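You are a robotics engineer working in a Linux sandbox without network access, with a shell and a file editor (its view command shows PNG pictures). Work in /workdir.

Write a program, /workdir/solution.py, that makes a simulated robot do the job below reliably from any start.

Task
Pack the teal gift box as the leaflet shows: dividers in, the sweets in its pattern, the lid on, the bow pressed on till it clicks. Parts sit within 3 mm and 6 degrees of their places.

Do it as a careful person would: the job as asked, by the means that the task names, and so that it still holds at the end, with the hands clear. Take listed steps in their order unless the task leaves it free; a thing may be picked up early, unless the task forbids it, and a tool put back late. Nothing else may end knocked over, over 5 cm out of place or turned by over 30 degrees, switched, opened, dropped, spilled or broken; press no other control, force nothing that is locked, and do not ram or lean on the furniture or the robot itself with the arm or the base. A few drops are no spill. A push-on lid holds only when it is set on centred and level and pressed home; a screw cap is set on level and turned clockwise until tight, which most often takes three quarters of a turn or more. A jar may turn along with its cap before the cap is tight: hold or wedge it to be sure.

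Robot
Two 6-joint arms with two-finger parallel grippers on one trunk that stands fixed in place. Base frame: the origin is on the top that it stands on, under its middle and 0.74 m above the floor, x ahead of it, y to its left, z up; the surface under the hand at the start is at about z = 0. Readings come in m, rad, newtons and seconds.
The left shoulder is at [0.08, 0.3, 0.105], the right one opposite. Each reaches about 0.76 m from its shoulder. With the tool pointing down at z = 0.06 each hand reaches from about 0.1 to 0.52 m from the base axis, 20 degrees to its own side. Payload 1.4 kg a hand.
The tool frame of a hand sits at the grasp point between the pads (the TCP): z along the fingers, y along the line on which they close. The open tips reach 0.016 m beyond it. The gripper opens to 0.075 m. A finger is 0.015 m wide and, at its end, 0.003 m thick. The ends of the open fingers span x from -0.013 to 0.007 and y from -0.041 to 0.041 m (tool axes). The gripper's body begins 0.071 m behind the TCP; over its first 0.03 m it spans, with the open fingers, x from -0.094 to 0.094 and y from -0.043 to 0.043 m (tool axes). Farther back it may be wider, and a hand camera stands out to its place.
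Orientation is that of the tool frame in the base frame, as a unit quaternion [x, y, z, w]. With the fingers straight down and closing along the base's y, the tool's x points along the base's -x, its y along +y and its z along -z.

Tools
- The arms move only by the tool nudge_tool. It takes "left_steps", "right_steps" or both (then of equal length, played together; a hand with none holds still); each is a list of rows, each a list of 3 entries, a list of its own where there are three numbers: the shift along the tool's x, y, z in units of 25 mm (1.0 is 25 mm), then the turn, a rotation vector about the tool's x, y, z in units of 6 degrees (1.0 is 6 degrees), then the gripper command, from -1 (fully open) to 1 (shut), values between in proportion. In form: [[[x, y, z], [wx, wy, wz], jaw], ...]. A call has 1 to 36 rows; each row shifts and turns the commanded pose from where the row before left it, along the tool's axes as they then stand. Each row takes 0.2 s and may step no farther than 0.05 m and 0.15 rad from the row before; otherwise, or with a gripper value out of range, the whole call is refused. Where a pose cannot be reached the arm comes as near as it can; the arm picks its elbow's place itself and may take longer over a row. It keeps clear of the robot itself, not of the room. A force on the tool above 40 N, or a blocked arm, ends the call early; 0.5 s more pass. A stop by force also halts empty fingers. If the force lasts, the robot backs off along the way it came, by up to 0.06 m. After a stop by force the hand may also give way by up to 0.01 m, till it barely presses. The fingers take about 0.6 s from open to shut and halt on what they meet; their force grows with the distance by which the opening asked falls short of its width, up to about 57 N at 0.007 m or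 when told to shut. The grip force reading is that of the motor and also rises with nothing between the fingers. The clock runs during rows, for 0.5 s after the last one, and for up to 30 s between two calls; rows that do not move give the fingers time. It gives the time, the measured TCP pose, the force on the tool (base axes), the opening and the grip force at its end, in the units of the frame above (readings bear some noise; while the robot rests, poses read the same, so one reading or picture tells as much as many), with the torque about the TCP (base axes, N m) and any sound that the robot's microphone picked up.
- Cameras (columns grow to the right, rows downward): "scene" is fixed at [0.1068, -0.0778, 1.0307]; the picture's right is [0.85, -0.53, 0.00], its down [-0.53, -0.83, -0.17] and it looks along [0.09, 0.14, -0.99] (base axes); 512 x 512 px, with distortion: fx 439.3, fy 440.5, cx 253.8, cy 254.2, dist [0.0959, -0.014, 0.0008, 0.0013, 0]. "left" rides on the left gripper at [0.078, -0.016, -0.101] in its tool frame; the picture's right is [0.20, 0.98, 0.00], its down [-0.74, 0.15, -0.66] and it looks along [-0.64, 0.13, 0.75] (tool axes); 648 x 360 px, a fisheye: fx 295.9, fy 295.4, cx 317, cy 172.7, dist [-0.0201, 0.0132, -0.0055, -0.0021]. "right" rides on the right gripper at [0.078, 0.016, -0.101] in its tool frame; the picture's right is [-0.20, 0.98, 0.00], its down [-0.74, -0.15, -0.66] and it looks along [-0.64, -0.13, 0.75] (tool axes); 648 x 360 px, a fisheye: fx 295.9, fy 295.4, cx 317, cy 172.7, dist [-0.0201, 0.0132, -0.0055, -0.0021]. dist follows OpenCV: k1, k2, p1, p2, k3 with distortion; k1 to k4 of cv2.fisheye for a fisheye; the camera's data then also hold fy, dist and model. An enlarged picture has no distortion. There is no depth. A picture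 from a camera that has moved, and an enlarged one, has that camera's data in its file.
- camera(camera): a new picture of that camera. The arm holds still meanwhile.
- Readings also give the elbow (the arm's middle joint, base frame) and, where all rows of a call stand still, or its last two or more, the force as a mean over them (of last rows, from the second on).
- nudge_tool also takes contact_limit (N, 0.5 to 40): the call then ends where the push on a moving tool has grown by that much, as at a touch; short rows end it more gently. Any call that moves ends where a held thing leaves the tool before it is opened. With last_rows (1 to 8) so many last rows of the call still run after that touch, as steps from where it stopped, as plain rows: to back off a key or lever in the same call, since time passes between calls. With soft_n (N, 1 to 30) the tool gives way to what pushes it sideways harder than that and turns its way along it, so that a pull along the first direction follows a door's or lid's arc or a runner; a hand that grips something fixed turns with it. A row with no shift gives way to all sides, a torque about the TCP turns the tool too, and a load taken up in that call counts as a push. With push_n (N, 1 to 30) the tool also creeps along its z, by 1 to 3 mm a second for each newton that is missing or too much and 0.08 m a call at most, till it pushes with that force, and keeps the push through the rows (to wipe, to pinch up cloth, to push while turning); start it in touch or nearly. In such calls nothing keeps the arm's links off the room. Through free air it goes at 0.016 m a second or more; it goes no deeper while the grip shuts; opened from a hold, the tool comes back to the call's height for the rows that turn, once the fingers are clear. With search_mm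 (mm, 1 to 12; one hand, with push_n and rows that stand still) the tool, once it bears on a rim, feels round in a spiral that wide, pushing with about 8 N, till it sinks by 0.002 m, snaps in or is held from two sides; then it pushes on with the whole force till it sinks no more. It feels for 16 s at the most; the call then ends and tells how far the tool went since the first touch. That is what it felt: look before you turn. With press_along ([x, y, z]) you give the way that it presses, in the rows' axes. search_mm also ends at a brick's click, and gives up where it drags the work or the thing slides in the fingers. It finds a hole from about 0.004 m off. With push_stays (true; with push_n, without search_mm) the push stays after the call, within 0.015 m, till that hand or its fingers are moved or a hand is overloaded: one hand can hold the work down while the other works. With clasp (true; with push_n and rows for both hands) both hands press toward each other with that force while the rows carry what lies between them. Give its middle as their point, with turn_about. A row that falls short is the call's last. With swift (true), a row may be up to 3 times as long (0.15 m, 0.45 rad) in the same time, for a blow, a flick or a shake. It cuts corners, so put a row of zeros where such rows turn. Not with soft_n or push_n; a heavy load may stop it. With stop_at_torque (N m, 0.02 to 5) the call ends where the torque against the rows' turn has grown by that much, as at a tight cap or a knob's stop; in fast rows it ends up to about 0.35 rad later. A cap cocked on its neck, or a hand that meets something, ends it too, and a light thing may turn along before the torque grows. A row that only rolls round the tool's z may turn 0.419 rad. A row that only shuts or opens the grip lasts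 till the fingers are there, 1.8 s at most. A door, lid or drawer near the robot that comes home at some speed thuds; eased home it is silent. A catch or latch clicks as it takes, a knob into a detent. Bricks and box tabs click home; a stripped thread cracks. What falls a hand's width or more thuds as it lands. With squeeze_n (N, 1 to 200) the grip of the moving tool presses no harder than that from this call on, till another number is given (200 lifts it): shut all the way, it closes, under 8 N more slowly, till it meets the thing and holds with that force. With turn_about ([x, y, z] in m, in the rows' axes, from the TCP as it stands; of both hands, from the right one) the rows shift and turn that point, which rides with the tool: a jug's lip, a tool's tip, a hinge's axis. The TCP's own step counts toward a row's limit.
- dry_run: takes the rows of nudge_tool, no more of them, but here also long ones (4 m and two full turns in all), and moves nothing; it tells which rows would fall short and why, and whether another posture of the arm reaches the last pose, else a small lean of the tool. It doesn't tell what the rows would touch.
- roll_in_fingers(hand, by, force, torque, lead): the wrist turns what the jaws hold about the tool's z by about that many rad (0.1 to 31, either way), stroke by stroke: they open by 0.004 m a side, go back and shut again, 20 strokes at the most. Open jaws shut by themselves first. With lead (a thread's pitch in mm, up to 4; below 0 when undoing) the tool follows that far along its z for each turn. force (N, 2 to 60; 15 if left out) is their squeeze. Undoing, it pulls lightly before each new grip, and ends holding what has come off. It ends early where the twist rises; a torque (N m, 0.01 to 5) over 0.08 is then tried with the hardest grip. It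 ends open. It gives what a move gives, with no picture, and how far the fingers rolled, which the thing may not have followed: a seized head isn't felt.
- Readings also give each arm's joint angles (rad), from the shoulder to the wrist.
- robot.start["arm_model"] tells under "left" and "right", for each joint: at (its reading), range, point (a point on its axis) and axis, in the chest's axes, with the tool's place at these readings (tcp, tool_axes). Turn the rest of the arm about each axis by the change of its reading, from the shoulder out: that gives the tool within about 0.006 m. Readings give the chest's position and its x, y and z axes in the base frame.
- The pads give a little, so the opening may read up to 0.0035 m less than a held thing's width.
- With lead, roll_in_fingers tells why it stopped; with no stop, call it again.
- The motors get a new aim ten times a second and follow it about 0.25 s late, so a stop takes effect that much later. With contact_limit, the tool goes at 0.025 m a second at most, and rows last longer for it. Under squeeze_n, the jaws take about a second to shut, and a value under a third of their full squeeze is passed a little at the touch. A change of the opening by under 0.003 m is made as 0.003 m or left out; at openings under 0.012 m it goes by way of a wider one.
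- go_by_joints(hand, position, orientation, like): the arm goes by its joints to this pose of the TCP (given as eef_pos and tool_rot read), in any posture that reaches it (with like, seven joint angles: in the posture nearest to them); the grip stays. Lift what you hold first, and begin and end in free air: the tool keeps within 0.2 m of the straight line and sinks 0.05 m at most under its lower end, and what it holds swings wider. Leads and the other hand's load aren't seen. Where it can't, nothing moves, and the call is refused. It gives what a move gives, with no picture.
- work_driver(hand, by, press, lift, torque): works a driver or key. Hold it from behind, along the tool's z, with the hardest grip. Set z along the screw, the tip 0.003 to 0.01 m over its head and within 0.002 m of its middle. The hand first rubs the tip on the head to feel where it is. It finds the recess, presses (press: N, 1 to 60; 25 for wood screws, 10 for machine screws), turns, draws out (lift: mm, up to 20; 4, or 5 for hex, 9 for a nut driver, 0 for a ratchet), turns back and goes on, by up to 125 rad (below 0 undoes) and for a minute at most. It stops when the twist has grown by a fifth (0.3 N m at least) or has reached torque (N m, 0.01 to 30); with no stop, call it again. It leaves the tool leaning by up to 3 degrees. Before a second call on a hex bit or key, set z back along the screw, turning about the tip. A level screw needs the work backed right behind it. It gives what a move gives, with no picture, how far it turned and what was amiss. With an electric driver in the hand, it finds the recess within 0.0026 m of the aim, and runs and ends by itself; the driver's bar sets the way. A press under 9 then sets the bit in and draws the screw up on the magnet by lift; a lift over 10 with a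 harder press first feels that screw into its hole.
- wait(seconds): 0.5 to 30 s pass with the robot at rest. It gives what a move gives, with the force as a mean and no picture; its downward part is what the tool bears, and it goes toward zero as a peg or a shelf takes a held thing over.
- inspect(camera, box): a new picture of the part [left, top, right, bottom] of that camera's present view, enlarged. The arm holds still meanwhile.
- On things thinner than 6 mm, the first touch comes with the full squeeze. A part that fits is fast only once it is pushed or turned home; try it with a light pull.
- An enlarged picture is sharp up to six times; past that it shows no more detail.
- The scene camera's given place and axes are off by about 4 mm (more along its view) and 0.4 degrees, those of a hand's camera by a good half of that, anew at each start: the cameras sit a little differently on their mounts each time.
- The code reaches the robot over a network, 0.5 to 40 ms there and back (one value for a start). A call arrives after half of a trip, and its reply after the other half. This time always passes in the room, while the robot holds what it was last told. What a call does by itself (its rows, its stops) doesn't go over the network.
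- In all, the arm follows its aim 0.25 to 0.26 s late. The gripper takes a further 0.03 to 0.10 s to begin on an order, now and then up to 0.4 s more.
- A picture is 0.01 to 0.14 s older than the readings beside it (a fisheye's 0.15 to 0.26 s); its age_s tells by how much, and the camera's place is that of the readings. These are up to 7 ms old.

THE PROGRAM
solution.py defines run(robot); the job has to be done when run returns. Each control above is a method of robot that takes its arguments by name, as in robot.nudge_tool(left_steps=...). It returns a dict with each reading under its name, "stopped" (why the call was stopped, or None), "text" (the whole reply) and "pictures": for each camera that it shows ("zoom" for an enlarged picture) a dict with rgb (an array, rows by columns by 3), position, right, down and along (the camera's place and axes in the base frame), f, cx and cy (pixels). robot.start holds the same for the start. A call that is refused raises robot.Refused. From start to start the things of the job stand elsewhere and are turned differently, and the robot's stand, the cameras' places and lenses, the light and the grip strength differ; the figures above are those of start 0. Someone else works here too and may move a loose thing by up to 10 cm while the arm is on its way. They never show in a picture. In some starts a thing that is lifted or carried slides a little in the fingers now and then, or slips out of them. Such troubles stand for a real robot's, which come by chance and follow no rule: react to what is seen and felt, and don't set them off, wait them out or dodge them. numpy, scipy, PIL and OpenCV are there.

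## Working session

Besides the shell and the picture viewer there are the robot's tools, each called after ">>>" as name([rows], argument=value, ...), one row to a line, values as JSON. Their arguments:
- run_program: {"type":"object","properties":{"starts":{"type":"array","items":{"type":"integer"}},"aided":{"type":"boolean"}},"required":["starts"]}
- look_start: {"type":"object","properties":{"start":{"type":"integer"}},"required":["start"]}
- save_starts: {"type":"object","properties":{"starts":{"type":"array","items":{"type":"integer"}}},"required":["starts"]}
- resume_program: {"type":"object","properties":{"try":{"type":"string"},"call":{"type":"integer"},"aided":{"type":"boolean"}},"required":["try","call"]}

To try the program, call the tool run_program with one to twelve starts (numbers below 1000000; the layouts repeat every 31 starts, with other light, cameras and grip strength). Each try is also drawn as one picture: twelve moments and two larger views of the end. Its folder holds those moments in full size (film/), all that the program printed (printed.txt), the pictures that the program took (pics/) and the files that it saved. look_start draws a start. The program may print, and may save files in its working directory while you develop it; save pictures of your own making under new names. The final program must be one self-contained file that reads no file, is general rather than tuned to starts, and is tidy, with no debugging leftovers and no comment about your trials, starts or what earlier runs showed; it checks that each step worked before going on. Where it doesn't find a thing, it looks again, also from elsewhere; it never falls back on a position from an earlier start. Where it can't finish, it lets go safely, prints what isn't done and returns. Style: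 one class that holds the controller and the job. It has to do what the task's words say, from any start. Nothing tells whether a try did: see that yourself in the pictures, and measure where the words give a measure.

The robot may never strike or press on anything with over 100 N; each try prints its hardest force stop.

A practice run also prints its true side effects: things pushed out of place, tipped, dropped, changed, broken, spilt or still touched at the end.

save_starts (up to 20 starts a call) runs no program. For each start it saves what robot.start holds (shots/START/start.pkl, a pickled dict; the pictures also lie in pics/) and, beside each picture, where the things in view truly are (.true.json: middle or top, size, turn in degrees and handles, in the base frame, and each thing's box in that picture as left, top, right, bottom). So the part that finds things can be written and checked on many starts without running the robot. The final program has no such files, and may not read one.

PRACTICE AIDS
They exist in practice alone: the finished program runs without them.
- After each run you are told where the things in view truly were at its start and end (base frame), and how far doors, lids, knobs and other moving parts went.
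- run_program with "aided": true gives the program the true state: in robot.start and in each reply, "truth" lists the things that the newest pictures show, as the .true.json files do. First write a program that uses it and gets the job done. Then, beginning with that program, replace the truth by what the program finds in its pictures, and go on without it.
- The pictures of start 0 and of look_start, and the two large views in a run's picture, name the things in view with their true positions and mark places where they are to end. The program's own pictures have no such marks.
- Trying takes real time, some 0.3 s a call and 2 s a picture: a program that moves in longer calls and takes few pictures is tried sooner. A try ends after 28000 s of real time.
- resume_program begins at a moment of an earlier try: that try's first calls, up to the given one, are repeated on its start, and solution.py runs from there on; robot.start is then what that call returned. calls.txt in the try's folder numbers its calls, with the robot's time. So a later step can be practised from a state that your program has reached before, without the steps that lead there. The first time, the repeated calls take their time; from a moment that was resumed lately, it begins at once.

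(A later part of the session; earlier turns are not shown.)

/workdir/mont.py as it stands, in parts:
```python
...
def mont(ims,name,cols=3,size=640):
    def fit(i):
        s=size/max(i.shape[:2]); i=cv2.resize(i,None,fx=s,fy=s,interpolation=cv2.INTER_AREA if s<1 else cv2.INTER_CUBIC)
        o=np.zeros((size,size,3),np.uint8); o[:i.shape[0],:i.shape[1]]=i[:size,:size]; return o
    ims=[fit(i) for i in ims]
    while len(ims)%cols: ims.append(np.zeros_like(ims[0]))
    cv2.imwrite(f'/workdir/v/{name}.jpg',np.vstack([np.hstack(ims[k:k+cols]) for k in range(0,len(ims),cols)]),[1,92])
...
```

```bash
cd /workdir && cat src/g_job.py | sed -n 1,470p
```

```text
    # ------------------------------------------------------------ finding things

    def view_pose(self, hand, point, roll=0.0, height=0.09):
        """A pose within reach from which the hand's camera sees a point, or None.

        The hand stays short of a far point; at a near one it turns aside and goes a little beyond.
        """
        facing, side = self.facing(hand, point), np.copysign(70 * DEG, roll)
        short = [(back, roll * max(0, 1 - back / 0.12), lean)
                 for back in np.arange(0, 0.3, 0.02) for lean in (0, 12, 24)]
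        beyond = [(-back, turn, lean) for turn in (roll, side, -side) for back in (0, 0.02, 0.04, 0.06)
                  for lean in (0, -12) if back * np.cos(turn) < 0.025]
        near = norm(point[:2] - self.arms[hand].chain["points"][0, :2]) < 0.2
        for back, turn, lean in beyond if near else short:
            spot = point[:2] - back * np.array([np.cos(facing), np.sin(facing)])
            goal = pointing_down(np.r_[spot, height], facing + turn, lean * DEG)
            if self.strain(hand, goal, 0) < CRAMPED:
                return goal
        return None

    def add_view(self, name, pictures):
        """Keeps pictures for the finders, masked where they show the robot or the dividers that are already in."""
        for picture in pictures:
            known = placed(self.in_camera(name, "box"), self.contents() * self.kind.slender)
            picture["hidden"] = shadow(picture, self.blockers(name) + known)
        if name != "scene" or not self.views or self.views[-1].name != "scene":
            self.views.append(SimpleNamespace(name=name, pictures=[], gone=[]))
        self.views[-1].pictures += pictures
        self.views[-1].finds = {}

    def view_from_above(self, stance):
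        """Takes enlarged pictures of the whole table, with the arms swung aside."""
        self.park(*HANDS, stance=stance)
        lens = self.robot.start["pictures"]["scene"]
        table = np.stack(np.meshgrid(np.linspace(0.08, 0.52, 12), np.linspace(-0.55, 0.7, 32), 0), -1)
        pixels = project(lens, apply(inv(self.camera("scene")), table.reshape(-1, 3)))
        size = int(0.36 * lens["rgb"].shape[0])
        corners = itertools.product(np.linspace(0, lens["rgb"].shape[0] - size, 3).astype(int), repeat=2)
        tiles = [np.r_[corner, np.add(corner, size)].tolist() for corner in corners
                 if (np.abs(pixels - corner - size / 2).max(1) < 0.42 * size).any()]
        self.add_view("scene", [self.picture("scene", tile) for tile in tiles])

    def view_from_hand(self, hand):
        """Takes pictures of the table with a free hand's camera, from places that differ a little each time."""
        if hand == self.holder:
            return
        self.set_jaw(hand, FULL_OPENING)
        foot, pictures = self.arms[hand].chain["points"][0], []
        side = np.sign(foot[1])
        for ahead, outward, yaw in TOUR:
            spots = self.random.uniform((-0.02, -0.03, -25), (0.01, 0, 25), (12, 3)) + (ahead, outward, yaw)
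            goals = (pointing_down((foot[0] + x, foot[1] + side * y, 0.135), side * turn * DEG) for x, y, turn in spots)
            if self.go(hand, next((goal for goal in goals if self.strain(hand, goal, 0) < CRAMPED), None)):
                pictures.append(self.picture(hand))
                self.add_view(hand, pictures[-1:])
        self.add_view(hand, pictures)

    def forget_views(self):
        self.views, self.looks = [], 0

    def finds(self, finder, name):
        """What the present views show of this name, less what has been taken since."""
        found = []
        for view in self.views:
            if finder not in view.finds:
                for picture in view.pictures * (view.name == "scene"):
                    picture["camera"] = self.camera("scene")
                view.finds[finder] = finder(view.pictures)
            for T in view.finds[finder][name]:
                if all(norm(gap(T, other)[:2]) > 0.018 for other in found + view.gone):
                    found.append(T)
        return found

    def search(self, finder, name, count=1, wanted=lambda T: True):
        """Finds things of a name, in ever more thorough looks over the table till there are that many."""
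        looks = [(self.view_from_above, 0), (self.view_from_above, 1)] + [(self.view_from_hand, h) for h in HANDS]
        while True:
            found = list(filter(wanted, self.finds(finder, name)))
            self.note("search", name=name, looks=self.looks, found=np.array([T[:2, 3] * 1e3 for T in found]).round().tolist())  #dev
            if len(found) >= count or self.looks == len(looks):
                return found
            look, argument = looks[self.looks]
            look(argument)
            self.looks += 1

    def packed_sweets(self):
        return [at for kind, at in self.packed if kind.shape is SWEET]

    def in_box(self, T, margin=0.0):
        return (np.abs(apply(inv(self.estimate("box")), T[:3, 3])[:2]) - margin < (0.1, 0.077)).all()

    def strayed(self, T):
        """Whether a part lies elsewhere than those of its kind first did."""
        return bool(self.homes) and all(norm(gap(T, home)[:2]) > 0.015 for home in self.homes)

    def perched(self, T):
        """Whether a part at this pose may have fallen onto the box."""
        return bool(self.lost) and self.strayed(T) and self.in_box(T, self.kind.perch[0] * MM)

    def strays_in_cells(self):
        """The poses of the cells that hold a sweet which was not packed there, from a few looks into the box."""
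        cells = [cell for cell in CELLS if all(norm(gap(cell, at)[:2]) > 0.02 for at in self.packed_sweets())]
        hand, filled = nearer_hand(self.estimate("box")), []
        self.set_jaw(hand, FULL_OPENING)
        for roll in np.radians([0, 60, -60]):
            if cells and self.go(hand, self.view_pose(hand, self.estimate("box")[:3, 3], roll, 0.11)):
                if self.sight_box(hand, self.wide_picture(hand)):
                    picture, box = self.picture(hand), self.in_camera(hand, "box")
                    answers = [cell_is_filled(picture, box @ cell, self.in_the_way(hand)) for cell in cells]
                    self.note("cells", share=[cell_is_filled(picture, box @ cell, self.in_the_way(hand)) is not None and int(100 * cell_is_filled.last) for cell in cells])  #dev
                    filled += [cell for cell, answer in zip(cells, answers) if answer]
                    cells = [cell for cell, answer in zip(cells, answers) if answer is None]
        return [self.estimate("box") @ cell for cell in filled]

    def loose_parts(self, count):
        """Where parts of the present kind lie that are not yet packed; any that fell into the box come first.

        What is found at the robot's own feet, or where two close looks showed nothing, is no part.
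        """
        def unpacked(T):
            if norm(self.posts - T[:2, 3]).min() < 0.075 or sum(norm(gap(T, M)[:2]) < 0.02 for M in self.mirages) > 1:
                return False
            if self.kind.shape is not SWEET:
                return not self.in_box(T) or self.perched(T)
            return all(norm(gap(self.estimate("box") @ at, T)[:2]) > 0.025 for at in self.packed_sweets())

        strays = list(filter(unpacked, self.strays_in_cells())) if self.lost and self.kind.shape is SWEET else []
        if strays:
            return strays
        finder = find_fallen_dividers if self.lost and self.kind.slender else self.kind.finder
        found = self.search(finder, self.kind.name, count, unpacked)
        found = [raised(T, self.perched(T) * self.kind.perch[1] * MM) for T in found or filter(unpacked, self.lost)]
        return [T for T in found if self.in_box(T) and self.setbacks(None, T) < 4] or found

    def locate_box(self):
        """Finds the box anew, wherever it is, and keeps its ends as they were; a laden arm may have to make way."""
        self.forget_views()
        found = self.search(find_box, "box")
        if not found:
            self.put_back()
            self.forget_views()
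            found = self.search(find_box, "box")
        if not found:
            raise Unfinished("the box is not to be found")
        yaw = yaw_of(self.estimate("box") if self.box_home is None else self.box_home)
        T = flat(*found[0][:2, 3], yaw + wrap(yaw_of(found[0]) - yaw, np.pi))
        self.assume("box", T, spread((10, 10, 0.3), (0.05, 0.05, 3)))
        self.sight("scene", [self.enlarged("scene", T[:3, 3], 0.16)], "box", BOX, self.teal())
        if self.box_home is None:
            self.box_home = flat(*T[:2, 3], yaw_of(T))

    # ------------------------------------------------------------ close looks

    def wide_picture(self, hand):
        return self.picture(hand, [144, 0, 504, 360])

    def contents(self):
        """The solids that stand in the box, in its frame."""
        return [s for kind, place in self.packed for s in placed(place, kind.shape)]

    def in_the_way(self, hand):
        """What may hide a sweet from a hand's camera, in that camera's frame."""
        return self.blockers(hand) + placed(self.in_camera(hand, "box"), BOX_WALLS + self.contents())

    def lid_is_on(self):
        return any(kind.name == "lid" for kind, _ in self.packed)

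    def teal(self):
        """The box's colour, which is paler where it may be seen through the lid."""
        return "veiled teal" if self.kind.name in ("lid", "bow") else "teal"

    def sight_box(self, hand, wide):
        """Measures the box, which may have been nudged since the last look; by its lid once that is on."""
        self.doubt("box", spread((0.2, 0.2, 0), (0, 0, 0.1)))
        slack = spread((6, 6, 0), (0, 0, 3))
        if self.lid_is_on():
            return self.sight(hand, [wide], "box", placed(flat(0, 0, 0, FLANGE), LID_LINES), "trim", BOX_WALLS, slack)
        sweets = [s for at in self.packed_sweets() for s in placed(at, SWEET)]
        return self.sight(hand, [self.picture(hand), wide], "box", BOX, self.teal(), sweets, slack)

    def part_pose(self):
        return self.estimate("part") if self.holder is None else self.tool(self.holder) @ self.estimate("part")

    def toppled(self):
        return tilt_of(self.part_pose()) > 45 * DEG

    def sight_part(self, hand, wide=None, any_yaw=False):
        """Measures the part by each of its marks; the last mark decides whether it was seen."""
        for solids, colour, close in self.kind.marks:
            middle = apply(self.part_pose(), corners_of(solids).mean(0))
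            picture = self.enlarged(hand, middle, 0.07) if close else wide or self.wide_picture(hand)
            if any_yaw and self.kind.yaw_step and solids is self.kind.marks[-1][0]:
                self.find_yaw(hand, picture, solids, colour)
            seen = self.sight(hand, [picture], "part", solids, colour, BOX_WALLS + self.contents(),
                              slack=self.kind.slides_within if self.holder else None)
        if seen and solids is SWEET and not (self.holder or self.toppled()):
            T = self.in_camera(hand, "part")
            seen = (flavour_at(picture, apply(T, UP * BALL)) == self.kind.name
                    and grain_mismatch(picture, T, self.in_the_way(hand)) < 0.25)
            self.note("flavour", ok=seen, rgb=np.array(flavour_at.last), m=grain_mismatch(picture, T, self.in_the_way(hand)))  #dev
        return seen

    def sight_loose(self, hand):
        """Measures a part that is to be taken, and the box too if the fingers must go into one of its cells."""
        if self.kind.shape is SWEET and self.in_box(self.estimate("part")):
            self.sight_box(hand, self.wide_picture(hand))
        return self.sight_part(hand)

    def find_yaw(self, hand, picture, solids, colour):
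        """Tries every yaw of the part, and starts its estimate anew from the best."""
        step, angles, tries = self.kind.yaw_step, self.read_angles(hand), []
        guess, _, prior = self.forecast(lambda state: self.in_camera(hand, "part", angles, state))
        for turn in (flat(0, 0, yaw * DEG) for yaw in range(0, 180, step)):
            axes = np.kron(np.eye(2), turn[:3, :3])
            doubt = 2 * axes.T @ prior @ axes + spread(1.4, (0.5, 0.5, step / 2))
            tries.append(search_outline(picture, solids, colour, guess @ turn, doubt, self.blockers(hand), 1000))
        T = self.camera(hand) @ max(tries, key=lambda pair: pair[0])[1]
        if self.strayed(T):
            self.assume("part", T, spread(2, 2))
        else:
            self.assume("part", flat(*T[:2, 3], yaw_of(T)), spread((2, 2, 0.5), (0.1, 0.1, 2)))

    def sweet_lies(self, hand, T):
        """The scores and poses in the hand's camera of the ways in which a sweet may lie there; upright first."""
        lies = [flat(0, 0, heading * DEG) @ pose(turn=(0, tilt * DEG, 0)) @ pose(-UP * BALL)
                for heading, tilt in [*itertools.product(range(0, 360, 30), (70, 115)), (0, 175)]]
        picture = self.enlarged(hand, apply(T, UP * BALL), 0.07)
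        eye, blockers = inv(self.camera(hand)), self.in_the_way(hand)
        fits = [fit_outline([picture], SWEET, "rough", eye @ T, spread((7, 7, 2), 0.1), blockers)]
        for guess in eye @ pose(apply(inv(eye) @ fits[0].pose, UP * BALL)) @ lies:
            fits.append(refine_outline([picture], SWEET, "rough", guess, spread(3, (12, 5, 0.1)), blockers, guess))
        return [(fit.share - 1.5 * grain_mismatch(picture, fit.pose, blockers) + 0.1 * (fit is fits[0]), fit.pose)
                for fit in fits]

    def divider_lies(self, hand, T):
        """The same for a divider, which may stand, lie on either face or, after a fall, stand on its head."""
        picture, blockers, lies = self.wide_picture(hand), self.in_the_way(hand), []
        line = inv(self.camera(hand)) @ flat(*apply(T, UP * 0.009)[:2], yaw_of(T), 0.025 if self.in_box(T) else 0.015)
        for turn in (pose(turn=(roll * DEG, 0, 0)) for roll in [0, 90, -90] + [180] * self.strayed(T)):
            axes = np.kron(np.eye(2), turn[:3, :3])
            doubt = axes.T @ spread((8, 6, 10), (12, 5, 3)) @ axes
            fit = fit_outline([picture], self.kind.shape, "gold", line @ turn @ pose(-UP * 0.009), doubt, blockers)
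            self.note("fit", fit=vars(fit), guess=line @ turn @ pose(-UP * 0.009), prior=doubt, colour="gold", pictures=[picture], solids=self.kind.shape, blockers=blockers)  #dev
            lies.append((fit.share, fit.pose))
        return lies

    def find_lie(self, hand, lies, doubt):
        """Tries the ways in which the part may lie, seen from three sides; its estimate starts anew from the best."""
        T, views = self.estimate("part"), []
        for roll in np.radians([0, 70, -70]):
            if not roll or self.go(hand, self.view_pose(hand, T[:3, 3], roll, T[2, 3] + 0.075)):
                views.append([(score, self.camera(hand) @ lie) for score, lie in lies(hand, T)])
                upright, *others = (score for score, _ in views[-1])
                self.note("lie", upright=upright, best=max(others))  #dev
                if upright > max(0.55, *others) + 0.1:
                    break
        best = max(zip(*views), key=lambda lie: sum(score for score, _ in lie))
        T = max(best, key=lambda view: view[0])[1]
        self.assume("part", T, doubt if tilt_of(T) > 45 * DEG else self.kind.found_within)

    def calibrate(self):
        """Learns the arms' errors from their fingers and from views of the box; anew if the box moved meanwhile."""
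        for attempt in range(4):
            self.start_filter()
            self.locate_box()
            before, sighted = self.in_camera("scene", "box"), 0
            for hand in HANDS[::-1]:
                for roll, opening in ((0, FULL_OPENING), (-75 * DEG, 0.03), (75 * DEG, 0.055)):
                    self.set_jaw(hand, opening)
                    self.go(hand, self.view_pose(hand, self.estimate("box")[:3, 3], roll))
                    wide = self.wide_picture(hand)
                    self.sight_fingers(hand, wide)
                    sighted += self.sight_box(hand, wide)
            self.locate_box()
            shift = step_of(inv(before) @ self.in_camera("scene", "box"))
            self.note("calibrated", sighted=sighted, shift=np.r_[shift[:3] * 1e3, shift[3:] / DEG])  #dev
            if sighted >= 5 - attempt and norm(shift[:2]) < 4 * MM and abs(shift[5]) < 2 * DEG:
                return

    # ------------------------------------------------------------ planning

    def elbow_room(self, hand, T):
        """How far the hand at this pose is from the arms' shoulders and the camera's pole."""
        corners = apply(T, HAND_CORNERS * (1, 1 if hand == "left" else -1, 1))
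        needed = np.interp(corners[:, 2], (0.095, 0.14, 0.19), (0.068, 0.052, 0.03))
        return (norm(corners[:, None, :2] - self.posts).min(1) - needed).min()

    def strain(self, hand, T, clearance=0.04):
        """How awkward it is to hold the tool at a pose and this far above it; infinite if it cannot be.

        A pose so near to the robot itself that the arm may decline it costs CRAMPED or more.
        """
        chain = self.arms[hand].chain
        roll = abs(wrap(yaw_of(T) + np.pi - self.facing(hand, T[:3, 3])))
        space = self.elbow_room(hand, T)
        if roll > 2.3 or space < -0.012 or not 0.08 < norm(T[:2, 3] - chain["points"][0, :2]) < 0.62:
            return np.inf
        low = self.angles_for(hand, T)
        room = min(joint_room(chain, low), joint_room(chain, self.angles_for(hand, raised(T, clearance))))
        if room < 0.06:
            return np.inf
        space = min(space, self.elbow_room(hand, forward(chain, low)[0]))
        return 6 * max(0, 0.25 - room) + 0.1 * roll + 70 * max(0, 0.03 - space) + CRAMPED * (space < 0.008)

    def easiest(self, hand, T, turns, grasp):
        """Among the turned poses that are alike for a part, the easiest to reach, with its strain."""
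        facing = self.facing(hand, T[:3, 3]) + np.pi
        options = sorted((T @ flat(0, 0, 2 * np.pi * k / turns) for k in range(turns)),
                         key=lambda option: abs(wrap(yaw_of(option @ grasp) - facing)))
        best = (np.inf, options[0])
        for option in options[:max(2, turns // 2)]:
            tool = option @ grasp
            cost = self.strain(hand, tool) + self.setbacks(hand, tool) + self.pinch(tool, self.kind.parting + 1.5)
            best = min(best, (cost, option), key=lambda pair: pair[0])
            if cost < 0.15:
                break
        return best

    def setbacks(self, hand, T):
        """The cost of a tool pose near which tries have failed; the more alike, the higher."""
        steps = [(other == hand, gap(T, tried), tried[:3, 1]) for other, tried in self.failures]
        return sum(1 + same * (1 + 2 * (norm(step[3:]) < 0.1)) + 2 * (abs(T[:3, 1] @ across) > 0.98)
                   for same, step, across in steps if norm(step[:2]) < 0.02)

    def into_cell(self, T, opening):
        """A tool pose at a sweet, shifted till fingers this many mm apart go into its cell, and the room they lack."""
        if self.kind.shape is not SWEET or not self.in_box(T):
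            return T, 0.0
        half, box = (opening / 2 + 3.3) * MM, self.estimate("box")
        corners = apply(inv(box) @ T, [(x, y, FINGER_TIP) for x in (-0.0073, 0.0063) for y in (-half, half)])[:, :2]
        corners += wrap(corners.mean(0) - (PITCH / 2, 0), PITCH) - corners.mean(0)
        low, high = -0.0213 - corners.min(0), 0.0213 - corners.max(0)
        shift = np.where(low < high, np.minimum(np.maximum(0, low), high), (low + high) / 2)
        return moved(T, box[:3, :2] @ shift), max(0, *(low - high))

    def pinch(self, T, opening):
        """The cost of a tool pose at a sweet, for what the fingers lack of room beside it."""
        shifted, lack = self.into_cell(T, opening)
        return (0.3 * norm(gap(shifted, T)[:3]) + lack) / MM

    def ways(self, sources, places):
        """For each source and each place in the box's frame, the easiest way to carry the part there."""
        kind = self.kind
        ways = [[SimpleNamespace(cost=np.inf) for _ in places] for _ in sources]
        for lean, hand, (x, yaw) in itertools.product(np.radians([0, 10, -10, 19, -19, 27]), HANDS, kind.holds):
            toll = 1.5 * abs(lean) + 0.006 * max(0, x) + 0.3 * (kind.name == "bow" and yaw % 45 > 0)
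            if max(way.cost for row in ways for way in row) <= toll or (lean < 0 and x > 50):
                continue
            grasp = tips_at((x * MM, 0, kind.tips * MM), yaw * DEG, lean) @ pose((-3 * MM * np.sign(lean), 0, 0))
            picks = [self.easiest(hand, T, kind.turns[0], grasp) for T in sources]
            puts = [self.easiest(hand, self.estimate("box") @ place, kind.turns[1], grasp) for place in places]
            for (i, pick), (j, put) in itertools.product(enumerate(picks), enumerate(puts)):
                cost = pick[0] + put[0] + toll + 2 * norm(gap(pick[1], put[1])[3:]) * (kind.name == "lid")
                if cost < ways[i][j].cost:
                    ways[i][j] = SimpleNamespace(cost=cost, hand=hand, grasp=grasp, source=pick[1], goal=put[1],
                                                 place=places[j])
        return ways

    def choose(self, sources, places):
        """The way to the first place that can be served, with the parts shared out best; None if none can."""
        ways = self.ways(sources, places)
        costs = np.minimum([[way.cost for way in row] for row in ways], 100)
        pairs = [(j, i) for i, j in zip(*optimize.linear_sum_assignment(costs)) if costs[i, j] < 100]
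        return ways[min(pairs)[1]][min(pairs)[0]] if pairs else None

    # ------------------------------------------------------------ taking and placing

    def settle(self, hand, aim, hover, look, tolerance):
        """Hovers over the pose that aim gives, looking and correcting till the tool is right above it."""
        for attempt in range(6):
            if not (self.go(hand, raised(aim(), hover * MM)) and look()):
                return False
            miss = gap(raised(aim(), hover * MM), self.tool(hand))
            error = norm(miss[:2]) / MM + self.kind.radius * norm(miss[3:]) + 0.2 * abs(miss[2]) / MM
            self.note("settle", miss=np.r_[miss[:3] * 1e3, miss[3:] / DEG], error=error)  #dev
            if error < tolerance * (1 + 0.2 * attempt):
                return True
        return False

    def stand_off(self, hand, T, back, up):
        """Moves to a look at where the tool is to go, from behind and above as far as there is room."""
        for shift in (back, back / 2, 0):
            goal = moved(T, shift * flat(0, 0, yaw_of(T))[:3, 0] + up * UP)
            if self.strain(hand, goal, 0) < (CRAMPED if shift == 0 else 1.2):
                return self.go(hand, goal)
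        return self.go(hand, raised(T, 0.04))

    def view_part(self, hand, T, roll=0.0):
        """Moves to a look at a part at this pose; a slender one is seen from its side."""
        if self.kind.slender:
            across = wrap(yaw_of(T) + np.pi / 2 - self.facing(hand, T[:3, 3]), np.pi)
            roll = across - np.clip(across, -30 * DEG, 30 * DEG) + roll / 2
        return self.go(hand, self.view_pose(hand, T[:3, 3], roll, T[2, 3] + (self.kind.top + 45) * MM))

    def expect(self, T, doubt):
        """Starts the part's estimate at a pose; one that has strayed from where it first lay may lie on something."""
        self.assume("part", T, doubt * self.kind.found_within)
        if self.perched(T) or (self.strayed(T) and not self.in_box(T)):
            self.doubt("part", doubt * self.kind.strays_within)

    def spot(self, way):
        """Looks from a distance whether the part is where it was found, and how it lies."""
        hand = way.hand
        self.expect(way.source, 1.0)
        self.set_jaw(hand, FULL_OPENING)
        if not ((self.kind.slender and self.view_part(hand, way.source))
                or self.stand_off(hand, way.source @ way.grasp, 0.04, 0.045)):
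            return False
        seen = self.sight_part(hand, any_yaw=True)
        doubtful = (self.share < 0.8 or not seen) and (self.share > 0.3 or self.in_box(way.source))
        if self.kind.shape is SWEET and doubtful:
            self.find_lie(hand, self.sweet_lies, spread(2, (4, 4, 0.1)))
            return self.sight_part(hand)
        doubtful = 0.3 < self.share < 0.6 or (self.lost and (self.share < 0.7 or self.strayed(way.source)))
        if self.kind.slender and doubtful:
            self.find_lie(hand, self.divider_lies, spread(3, (12, 3, 3)))
            return self.sight_part(hand) and self.view_part(hand, self.estimate("part")) and self.sight_part(hand)
        return seen

    def holds(self, hand):
        return hand == self.holder and self.opening(hand) > 0.6 * self.kind.width[0] * MM

    def take(self, way):
        """Picks the part up; tells whether it is in the hand.

        A sweet is taken by its ball. A grip that is too wide lies on its paper cup and is made anew higher up.
        """
        hand, kind, arm = way.hand, self.kind, self.arms[way.hand]
        self.expect(way.source, 0.5)

        def aim():
            T = raised(self.estimate("part") @ way.grasp, arm.shallow * (kind.shape is SWEET))
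            return self.into_cell(T, kind.parting)[0]

        for _ in range(3):
            self.set_jaw(hand, (kind.parting if self.in_box(way.source) else kind.opening) * MM)
            if not self.settle(hand, aim, kind.top - kind.tips + 9, lambda: self.sight_loose(hand), 1.8):
                return False
            if self.lower(hand, aim(), 0.006) > kind.shortfall * MM:
                self.rise(hand)
                return False
            self.note("down", miss=gap(aim(), self.tool(hand))[:3] * 1e3, part=self.estimate("part"), F=self.reading[hand + "_force"])  #dev
            self.close_on(way)
            width = self.opening(hand) / MM
            if kind.width[0] < width < kind.width[1] and self.rise(hand) and self.holds(hand):
                return True
            self.release(hand)
            if kind.shape is not SWEET or kind.width[0] < width < kind.width[1]:
                return False
            arm.shallow = np.clip(arm.shallow + np.sign(width - kind.width[1]) * 1.5 * MM, -1.5 * MM, 3 * MM)
        return False

    def close_on(self, way):
        """Shuts the fingers on the part, which centres it between them."""
        hand, tips = way.hand, apply(way.grasp, (0, 0, FINGER_TIP))
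        self.grip(hand, 0, squeeze_n=self.kind.squeeze)
        held = inv(self.tool(hand)) @ self.estimate("part")
        turn = pose(turn=(0, rotvec(held @ way.grasp)[1], 0)) @ inv(way.grasp)
        self.assume("part", pose(apply(held, tips) * (1, 0, 1), turn[:3, :3]) @ pose(-tips), self.kind.held_within)
        self.holder, self.origin = hand, self.arms[hand].aim
        self.note("grip", opening=self.opening(hand) * 1e3, F=self.reading[hand + "_grip_force"], held=self.estimate("part") @ way.grasp)  #dev

    def rise(self, hand):
        return self.glide(hand, raised(self.tool(hand, self.arms[hand].aim), 0.03))

    def release(self, hand):
        """Lets go and draws the hand straight up; the part is then looked for where it was left."""
        self.assume("part", self.part_pose(), self.kind.lands_within)
        self.holder = None
```

```bash
cd /workdir && ls runs/042_start208/pics | grep png | head -24 | tr '\n' ' '; python -c "
from mont import mont
import cv2,glob
fs=sorted(glob.glob('runs/042_start208/pics/*.png'))
fs=[f for f in fs if 'left' not in f and 'right' not in f][:15]
print(fs)
import inspect;print(inspect.getsource(mont))
"; sed -n 1,244p src/e_find.py
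```

```text
000_left.png 000_right.png 000_scene.png 004_zoom.png 005_zoom.png 006_zoom.png 007_zoom.png 008_zoom.png 009_zoom.png 012_zoom.png 013_zoom.png 014_zoom.png 015_zoom.png 016_zoom.png 017_zoom.png 022_left.png 025_left.png 028_left.png 030_left.png 033_left.png 036_left.png 038_left.png 041_left.png 043_left.png ['runs/042_start208/pics/000_scene.png', 'runs/042_start208/pics/004_zoom.png', 'runs/042_start208/pics/005_zoom.png', 'runs/042_start208/pics/006_zoom.png', 'runs/042_start208/pics/007_zoom.png', 'runs/042_start208/pics/008_zoom.png', 'runs/042_start208/pics/009_zoom.png', 'runs/042_start208/pics/012_zoom.png', 'runs/042_start208/pics/013_zoom.png', 'runs/042_start208/pics/014_zoom.png', 'runs/042_start208/pics/015_zoom.png', 'runs/042_start208/pics/016_zoom.png', 'runs/042_start208/pics/017_zoom.png', 'runs/042_start208/pics/047_zoom.png', 'runs/042_start208/pics/055_zoom.png']
def mont(ims,name,cols=3,size=640):
    def fit(i):
        s=size/max(i.shape[:2]); i=cv2.resize(i,None,fx=s,fy=s,interpolation=cv2.INTER_AREA if s<1 else cv2.INTER_CUBIC)
        o=np.zeros((size,size,3),np.uint8); o[:i.shape[0],:i.shape[1]]=i[:size,:size]; return o
    ims=[fit(i) for i in ims]
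    while len(ims)%cols: ims.append(np.zeros_like(ims[0]))
    cv2.imwrite(f'/workdir/v/{name}.jpg',np.vstack([np.hstack(ims[k:k+cols]) for k in range(0,len(ims),cols)]),[1,92])



# ---------------------------------------------------------------- finding things anywhere on the table

TABLE = (np.array([0.0, -0.62]), np.array([0.66, 0.76]))
HAND_SIGHT = 0.36


def top_view(pictures, height, cell=MM, steep=0.4):
    """Pictures laid flat on a level plane, the sharpest on top: rows run along y, columns along x.

    What is seen at an angle whose sine is less than steep is left out.
    """
    xs, ys = (np.arange(low, high, cell) for low, high in zip(*TABLE))
    points = np.stack(np.broadcast_arrays(xs[None], ys[:, None], height), -1)
    rgb, sharpness = np.zeros(points.shape, np.uint8), np.zeros(points.shape[:2])
    for picture in pictures:
        local = apply(inv(picture["camera"]), points[::4, ::4])
        pixels, depth = (cv2.resize(a, None, fx=4, fy=4)[2:len(ys) + 2, 2:len(xs) + 2]
                         for a in (np.pad(b, ((0, 1), (0, 1), (0, 0)), "edge").astype(np.float32)
                                   for b in (project(picture, local), local)))
        sharp = picture["f"] / norm(depth) ** 2 * in_view(picture, pixels, 2) * (depth[..., 2] > 0.3 * norm(depth))
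        sharp *= cv2.remap(picture["hidden"], pixels, None, cv2.INTER_NEAREST) == 0
        sharp *= norm(depth) < (HAND_SIGHT if picture.get("model") == "fisheye" else picture["camera"][2, 3] / steep)
        better = sharp > sharpness
        rgb[better] = cv2.remap(picture["rgb"], pixels, None, cv2.INTER_LINEAR)[better]
        sharpness[better] = sharp[better]
    seen = sharpness > 0
    rgb[~seen] = np.median(rgb[seen], axis=0) if seen.any() else 0
    return {"rgb": rgb, "seen": seen, "points": points + np.r_[cell / 2, cell / 2, 0], "cell": cell}


def stencil(view, yaw, half_length, half_width, size):
    """A square mask that shows a rectangle of this size in mm, turned by yaw."""
    steps = np.arange(-size, size + 1) * view["cell"] / MM
    x, y = np.meshgrid(steps, steps)
    along, across = x * np.cos(yaw) + y * np.sin(yaw), y * np.cos(yaw) - x * np.sin(yaw)
    inside = np.minimum(half_length - np.abs(along), half_width - np.abs(across))
    return np.clip(inside * MM / view["cell"] + 0.5, 0, 1).astype(np.float32)


def patches(view, mask, close, trim, least):
    """The patches of a mask that lie wholly in view, each with its middle, size in mm and yaw.

    Gaps up to twice close are filled first, and then strands up to twice trim are dropped.
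    """
    mask = mask.astype(np.uint8)
    for operation, radius in ((cv2.MORPH_CLOSE, close), (cv2.MORPH_OPEN, trim)):
        disc = cv2.getStructuringElement(cv2.MORPH_ELLIPSE, (2 * radius + 1,) * 2)
        mask = cv2.morphologyEx(mask, operation, disc)
    labels, _ = ndimage.label(mask)
    fringe = ndimage.binary_dilation(~view["seen"], iterations=3, border_value=1)
    found = []
    for label, window in enumerate(ndimage.find_objects(labels), 1):
        inside = labels[window] == label
        if inside.sum() >= least and not fringe[window][inside].any():
            points = view["points"][window][inside][:, :2]
            middle, sizes, angle = cv2.minAreaRect((points / MM).astype(np.float32))
            found.append(SimpleNamespace(
                middle=np.array(middle) * MM, length=max(sizes), width=min(sizes), area=inside.sum(),
                yaw=(angle + 90 * (sizes[1] > sizes[0])) * DEG))
    return found


def round_patches(view, mask, close, trim, low, high):
    """Middles of the patches that a round thing makes, also seen at a slant; the roundest first."""
    found = [p for p in patches(view, mask, close, trim, 0.5 * low ** 2)
             if low < p.width < high and p.length < 2.6 * p.width and p.area > 0.65 * p.length * p.width]
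    return [p.middle for p in sorted(found, key=lambda p: p.length / p.width)]


def depth_in(mask):
    """How many cells it is from each cell of a mask to the mask's edge."""
    return cv2.distanceTransform(mask.astype(np.uint8), cv2.DIST_L2, 5)


def find_box(pictures):
    """The pose at which the box's rim best suits the teal in the pictures, at its foot and at its top."""
    views = [top_view(pictures, height, 3 * MM, 0.1) for height in (0.002, 0.026)]
    low, high = ((tint(view, "veiled teal") > 0).astype(np.float32) for view in views)
    best = (0.55, [])
    for yaw in np.arange(0, np.pi, 3 * DEG):
        inner, outer, around = (stencil(views[0], yaw, 99 + k, 75.5 + k, 50) for k in (-10, 0, 12))
        rim, ring = (cv2.filter2D(teal, -1, mask / mask.sum(), borderType=cv2.BORDER_CONSTANT)
                     for teal, mask in (((low + high) / 2, outer - inner), (low * high, around - outer)))
        spot = np.unravel_index((rim - ring).argmax(), rim.shape)
        if rim[spot] - ring[spot] > best[0]:
            best = (rim[spot] - ring[spot], [flat(*views[0]["points"][spot][:2], yaw)])
    find_box.score = best[0]  #dev
    return {"box": best[1]}


def find_dividers(pictures):
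    view = top_view(pictures, 0.019)
    streaks = patches(view, tint(view, "gold") > 0, 3, 0, 300)
    return {kind: [flat(*p.middle, p.yaw, 0.008) for p in streaks
                   if -10 < p.length - length < 28 and p.width < 34 and p.area > 2.4 * p.length]
            for kind, length in (("long", 184), ("short", 137))}


def find_fallen_dividers(pictures):
    """Adds to the clear finds the broad gold strips of each length, which may cross others or be partly hidden."""
    view, found = top_view(pictures, 0.019, 2 * MM), find_dividers(pictures)
    gold, other = (np.float32(view["seen"] & ((tint(view, "gold") > 0) == which)) for which in (True, False))
    yaws = np.arange(0, np.pi, 3 * DEG)
    for name, half, least in (("long", 92, 1.0), ("short", 68, 0.75)):
        scores = []
        for yaw in yaws:
            strip, inner, outer = (stencil(view, yaw, half + a, b, 56) for a, b in ((0, 6), (4, 12), (16, 18)))
            scores.append(cv2.filter2D(gold - 3 * other, -1, strip / strip.sum())
                          - 0.4 * cv2.filter2D(gold - other, -1, (outer - inner) / (outer - inner).sum()))
        best = np.max(scores, axis=0)
        for spot in map(tuple, np.argwhere((best > least) & (best == ndimage.maximum_filter(best, 41)))):
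            T = flat(*view["points"][spot][:2], yaws[np.argmax([score[spot] for score in scores])], 0.008)
            find_fallen_dividers.log.append((name, T[:2, 3] * 1e3, best[spot]))  #dev
            if all(norm(gap(T, known)[:2]) > 0.03 for known in found["long"] + found["short"]):
                found[name].append(T)
    return found
find_fallen_dividers.log = []  #dev


def find_lid(pictures):
    """The lid is clear, so it is found by its gold stud."""
    view = top_view(pictures, 0.041)
    return {"lid": [flat(*xy) for xy in round_patches(view, tint(view, "gold") > 0, 3, 1, 10, 25)]}


def find_bow(pictures):
    view = top_view(pictures, 0.012)
    return {"bow": [flat(*xy) for xy in round_patches(view, tint(view, "red") > 0, 4, 5, 38, 60)]}


def find_sweets(pictures):
    """Sweets are round patches that are dark brown, pink or speckled."""
    view = top_view(pictures, 0.018)
    red, green, blue = np.moveaxis(cv2.GaussianBlur(view["rgb"].astype(np.float32), (0, 0), 1.5), 2, 0)
    other = (tint(view, "teal") > 0) | (tint(view, "gold") > 0)
    pink = ((red - green) / (red + green + 12) > 0.17) & (blue > np.maximum(0.92 * green, 0.36 * red))
    pink &= red > 0.7 * np.median(red)
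    dark = (green < 0.42 * np.median(green)) & (red > green) & (red < 2.2 * green) & ~pink
    shade = np.log(view["rgb"].sum(2, dtype=np.float32) + 30)
    grain = cv2.medianBlur(np.abs(shade - cv2.medianBlur(shade, 5)), 5)
    speckled = (grain > max(0.012, 2.5 * np.median(np.r_[0, grain[view["seen"]]]))) & ~dark & ~pink & ~other
    speckled &= green > 0.6 * np.median(green)
    around = cv2.medianBlur(view["rgb"], 71)
    dark &= (green < 0.6 * around[..., 1]) | (around[..., 1] > 1.2 * around[..., 0])
    broad = depth_in((green < 0.65 * np.median(green)) & (red > green)) > 25
    dark &= depth_in(~broad) > 40
    find_sweets.view = dict(view, masks=[dark, speckled, pink])  #dev
    return {kind: [flat(*xy, 0, 0.004) for xy in round_patches(view, mask, 2, 7, 21, 40)]
            for kind, mask in (("chocolate", dark), ("coconut", speckled), ("pink", pink))}


def flavour_at(picture, middle):
    """The flavour of the sweet whose ball has this middle in the camera's frame."""
    spots = np.stack(np.meshgrid(*[np.linspace(-7, 7, 15) * MM] * 2, 0), -1) + middle
    red, green, blue = np.median(sample(tint(picture, "rgb"), project(picture, spots)).reshape(-1, 3), axis=0)
    light = np.percentile(picture["rgb"][..., 1], 75)
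    flavour_at.last = (red, green, blue, light)  #dev
    if red < 1.42 * green and red > 0.42 * light:
        return "coconut"
    return "chocolate" if blue < 0.85 * green or red < 0.35 * light else "pink"


def cell_is_filled(picture, cell, blockers):
    """Whether the cell at this pose in the camera's frame shows other colours than the box's; None if it is hidden."""
    spots = apply(cell, np.stack(np.meshgrid(*[np.linspace(-8, 8, 9) * MM] * 2, 0.017), -1).reshape(-1, 3))
    pixels = project(picture, spots)
    shown = in_view(picture, pixels, 2) & (first_hit(blockers, np.zeros(3), unit(spots)) > norm(spots))
    if shown.mean() < 0.6:
        return None
    teal, gold = (sample(tint(picture, colour), pixels[shown]) for colour in ("teal", "gold"))
    cell_is_filled.last = np.mean((teal < -0.12) & (gold < -0.02))  #dev
    return np.mean((teal < -0.12) & (gold < -0.02)) > 0.4


def grain_mismatch(picture, T, blockers):
    """The share of a sweet at this pose that looks smooth where it should be sprinkled, or the other way round."""
    ways = unit(np.stack(np.meshgrid(*[np.linspace(-17, 17, 35) * MM] * 2, 0), -1).reshape(-1, 3) + apply(T, UP * BALL))
    reach = first_hit(placed(T, SWEET), np.zeros(3), ways)
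    shown = reach < first_hit(blockers, np.zeros(3), ways)
    if shown.sum() < 100:
        return 1.0
    grain = sample(tint(picture, "sprinkled"), project(picture, ways[shown]))
    cup = apply(inv(T), ways[shown] * reach[shown, None])[:, 2] < 0.0105
    return np.mean(cup != (grain < min(0.018, 0.4 * np.percentile(grain, 80))))


# ---------------------------------------------------------------- the leaflet's steps

def part_kind(name, finder, places, **traits):
    """How a kind of part is found, seen, held and set down. Lengths among the traits are in mm.

    marks: solids that a hand's camera fits, with their colour and whether they need a close-up;
    turns: how many turned poses are alike where it is taken and where it is put; holds: the x and yaw
    at which the fingers may take it; tips: their height on it; width: what a sound grip reads;
    opening, parting: of the fingers before and after; shortfall: how far above their aim they may come to rest;
    entry: the straight way down to its place; overrun: how far it comes down beyond its aim, seen from the arm;
    radius: what a turn's error acts on; leeway: how far from its place it may seem, sideways and upward;
    perch: how far beside the box a fallen part may still rest on it, and how high it then lies.
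    """
    usual = {"holds": [(0, 0)], "squeeze": 200, "radius": 0, "presses": (), "travel": 95, "yaw_step": None,
             "slender": False, "shortfall": 4, "leeway": (2.4, 3), "found_within": spread((5, 5, 0.5), 0.1),
             "strays_within": spread((0, 0, 3), 0), "perch": (0, 0), "lands_within": spread(1.5, (0.3, 1, 1)),
             "overrun": 0}
    return SimpleNamespace(name=name, finder=finder, places=places, shape=traits["marks"][0][0], **{**usual, **traits})


def divider_kind(name, half, offsets, places):
    """A kind of divider, which also tells how one is held by its edges when it has fallen flat."""
    kind = part_kind(
        name, find_dividers, places, marks=[(DIVIDERS[name], "gold", False)], slender=True, turns=(2, 2),
        holds=[(x, 0) for x in offsets], tips=7, width=(0.9, 6), opening=24, parting=16, top=18, entry=27,
        radius=half, leeway=(5, 5), found_within=spread((7, 5, 0.4), (0.3, 0.3, 2)),
        held_within=spread((1, 0.1, 0.6), (0.2, 0.4, 0.15)), slides_within=spread((6, 0.3, 5), (0.5, 6, 0.5)))
    kind.fallen = SimpleNamespace(**dict(
        vars(kind), width=(13, 20), opening=28, parting=26, squeeze=12, top=30, radius=30, shortfall=9,
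        found_within=spread(5, (1, 2, 2)), held_within=spread((1, 1, 0.3), (3, 0.5, 3))))
    return kind


def sweet_kind(flavour):
    cells = [cell for cell, letter in zip(CELLS, "".join(PATTERN)) if FLAVOURS[letter] == flavour]
    return part_kind(flavour, find_sweets, cells, marks=[(SWEET, "rough", True)], turns=(24, 24), tips=16,
                     width=(25, 28.3), opening=46, parting=33.5, squeeze=3, top=29.5, entry=26, leeway=(2.2, 3),
                     lands_within=spread((2, 2, 0.3), 0.1), held_within=spread((1, 0.3, 1), 0.2),
                     slides_within=spread((2.5, 0.3, 1.5), 0.2), strays_within=spread((2, 2, 6), 0), perch=(0, 6),
                     overrun=0.8)


STEPS = [
    divider_kind("long", 92, (-35, 35, 72), [flat(0, side * PITCH / 2, 0, FLOOR) for side in (-1, 1)]),
    divider_kind("short", 68, (-9, 37), [flat(k * PITCH, 0, np.pi / 2, FLOOR) for k in (0, -1, 1)]),
    sweet_kind("chocolate"), sweet_kind("coconut"), sweet_kind("pink"),
    part_kind("lid", find_lid, [flat(0, 0, 0, FLANGE)], marks=[(STUD, "gold", True), (LID_LINES, "trim", False)],
              turns=(2, 2), holds=[(0, yaw) for yaw in range(15, 180, 30)], yaw_step=5, tips=41, width=(13, 22),
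              opening=40, parting=34, top=54, entry=33, radius=100, presses=(12,), travel=115,
              held_within=spread(1, 1), slides_within=spread(4, 4), strays_within=spread((6, 6, 12), (6, 6, 0)),
              perch=(100, 17)),
    part_kind("bow", find_bow, [flat(0, 0, 0, FLANGE + LID_TOP)], marks=[(BOW, "red", True)],
              turns=(2, 2), holds=[(0, yaw) for yaw in range(0, 180, 15)], yaw_step=15, tips=4, width=(36, 50),
              opening=64, parting=60, top=30, entry=34, presses=(18, 24, 30, 35), travel=105,
              held_within=spread((1, 0.7, 1), 1.5), slides_within=spread((4, 2, 4), 6),
              strays_within=spread((5, 5, 4), (2, 2, 0)), perch=(0, 42))]
```

```bash
cd /workdir && python -c "
from mont import mont
import cv2,glob
fs=sorted(glob.glob('runs/042_start208/pics/*.png'))
fs=[f for f in fs if 'left' not in f and 'right' not in f][:9]
mont([cv2.imread(f) for f in fs],'m',3,440)
"; sed -n 1,60p src/b_fit.py; cat off.py
```

```text
# ---------------------------------------------------------------- fitting outlines

def tint(picture, name):
    """A map that is above zero where the picture has this colour."""
    maps = picture.setdefault("maps", {})
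    if name not in maps:
        rgb = picture["rgb"].astype(np.float32)
        red, green, blue = np.moveaxis(cv2.GaussianBlur(rgb, (0, 0), 0.7), 2, 0)
        if name == "rgb":
            maps[name] = rgb
        elif name == "teal":
            maps[name] = (0.6 * green + 0.4 * blue - red) / (green + red + 12) - 0.13
        elif name == "veiled teal":
            teal = tint(picture, "teal")
            maps[name] = 2 * (teal - np.median(teal[(teal < -0.05) & (green >= np.median(green))]) - 0.06)
        elif name == "gold":
            maps[name] = np.minimum((green - blue) / (green + blue + 20) - 0.27,
                                    (green - 0.62 * red) / (red + 12))
        elif name == "red":
            maps[name] = (red - np.maximum(green, blue)) / (red + green + 12) - 0.36
        elif name == "trim":
            maps[name] = 0.5 * np.log((red + 10) * (green + 10) / (blue + 10) ** 2)
        elif name == "dark":
            maps[name] = -np.log(red + green + 10)
        elif name == "sprinkled":
            maps[name] = np.sqrt(np.maximum(0, cv2.cornerMinEigenVal(np.log(red + green + blue + 60), 11) / 4))
        elif name == "rough":
            shade = np.log(red + green + blue + 60)
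            grain = np.abs(shade - cv2.GaussianBlur(shade, (0, 0), 1.5))
            maps[name] = 0.25 * np.log(cv2.GaussianBlur(grain, (0, 0), 1.5) + 0.006)
    return maps[name]


def find_edges(picture, colour, pixels, normals, reach):
    """Per point, the offset along its normal at which the colour ends (nan where it does not)."""
    if colour in ("rough", "trim"):
        return (find_borders if colour == "rough" else find_lines)(picture, pixels, normals, reach)
    steps = np.arange(-reach - 2, reach + 2.1, 0.5)
    spots = pixels[:, None] + normals[:, None] * steps[:, None]
    along = normals[:, ::-1] * (1, -1)
    profile = sample(tint(picture, colour), spots)
    drop = profile[:, :-7] - profile[:, 7:]
    middle = steps[3:-4] + 0.25
    if colour == "dark":
        ends = (drop > 0.2) & (drop >= 0.6 * drop.max(1, keepdims=True))
    else:
        ends = (drop > 0.08) & (profile[:, :-7] > -0.07) & (profile[:, 7:] < -0.04)
    ends &= drop >= ndimage.maximum_filter1d(np.where(ends, drop, 0), 5, axis=1)
    offset = middle[np.where(ends, np.abs(middle), 1e6).argmin(1)]
    window = np.arange(-2.5, 2.6, 0.5)
    for _ in range(2):
        spots = pixels[:, None] + normals[:, None] * (offset[:, None] + window)[..., None]
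        rgb = sum(sample(tint(picture, "rgb"), spots + k * along[:, None]) for k in (-1, 0, 1))
        inside, outside = rgb[:, :2].mean(1), rgb[:, -2:].mean(1)
        contrast = inside - outside
        if colour != "dark":
            grey = unit(outside + 1)
            contrast = contrast - 0.8 * grey * (contrast * grey).sum(1, keepdims=True)
import pickle,cv2,sys,json,glob,numpy as np
from mont import *
exec(open('/workdir/solution.py').read())
class Fake:
    replay=1
    class Refused(Exception): pass
    def __init__(s,start): s.start=start
def packer(i): return GiftBoxPacker(Rec(Fake(pickle.load(open(f'/workdir/shots/{i}/start.pkl','rb')))))
def load(run): return pickle.load(open(f'/workdir/runs/{run}/log.pkl','rb'))
def picfile(run,calls,id):
    ids=['%03d_%s'%(i,c) for i,x in enumerate(calls) for c in sorted(x[2]['pictures'])]
    fs=sorted(glob.glob(f'/workdir/runs/{run}/pics/*.png'),key=lambda f:(int(f.split('/')[-1].split('_')[0]),f))
    assert len(fs)==len(ids),(len(fs),len(ids))
    return fs[ids.index(id)]
def pic(run,calls,id,shift=True):
    n,c=id.split('_');p=dict(calls[int(n)][2]['pictures'][c]);p['rgb']=cv2.imread(picfile(run,calls,id))[...,::-1].copy()
    if shift: p['cx']-=.5;p['cy']-=.5
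    return p
def overlay(p,T,solids,blockers=(),im=None,col=(0,255,0),s=1):
    if im is None: im=cv2.resize(bright(p['rgb'][...,::-1]),None,fx=s,fy=s,interpolation=cv2.INTER_CUBIC)
    P,N=outline(p,T,solids,blockers)
    for u in project(p,apply(T,P)): cv2.circle(im,tuple(np.round(((u+.5)*s-.5)*16).astype(int).tolist()),14,col,-1,cv2.LINE_AA,4)
    return im
def showfits(run,ns,name='a',cols=3,size=640,which=-1):
    calls,notes,_=load(run);ims={}
    for n,tag,k in notes:
        if tag=='fit' and n in ns:
            id=k['pictures'][which];p=pic(run,calls,id);S=[solid(c) for c in k['solids']];B=[solid(c) for c in k['blockers']]
            im=overlay(p,k['guess'],S,B,ims.get(id),(255,80,0));ims[id]=overlay(p,k['fit']['pose'],S,B,im)
    for id,im in ims.items(): cv2.putText(im,id,(5,20),0,.7,(255,255,255),2)
    mont(list(ims.values()),name,cols,size)
def showpics(run,ns,name='a',cols=3,size=640):
    ims=[];calls=load(run)[0]
    for n in ns:
        for c in calls[n][2]['pictures']:
            im=bright(cv2.imread(picfile(run,calls,'%03d_%s'%(n,c))));cv2.putText(im,str(n),(5,20),0,.7,(255,255,255),2);ims.append(im)
    mont(ims,name,cols,size)
def jpic(run,id):
    p=json.load(open(f'/workdir/runs/{run}/pics/{id}.json'));p['rgb']=cv2.imread(f'/workdir/runs/{run}/pics/{id}.png')[...,::-1].copy();p['cx']-=.5;p['cy']-=.5;return p
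def getfit(run,n,colour=None,i=-1):
    calls,notes,_=load(run);k=[k for m,tag,k in notes if m==n and tag=='fit' and colour in(None,k['colour'])][i]
    return k,[pic(run,calls,id) for id in k['pictures']],[solid(c) for c in k['solids']],[solid(c) for c in k['blockers']]
def zoomfit(run,n,colour=None,s=3,i=-1,T=None,S=None):
    k,P,S0,B=getfit(run,n,colour,i);p=P[-1];T=k['fit']['pose'] if T is None else T;S=S or S0
    im=overlay(p,T,S,B,s=s);u=project(p,apply(T,outline(p,T,S,B)[0]))
    if not len(u): return im
    c=(u.min(0)+u.max(0))/2;h=max(np.ptp(u,axis=0).max()/2+15,40)
    return cv2.getRectSubPix(im,(int(2*h*s),)*2,tuple((c*s).tolist()))
```

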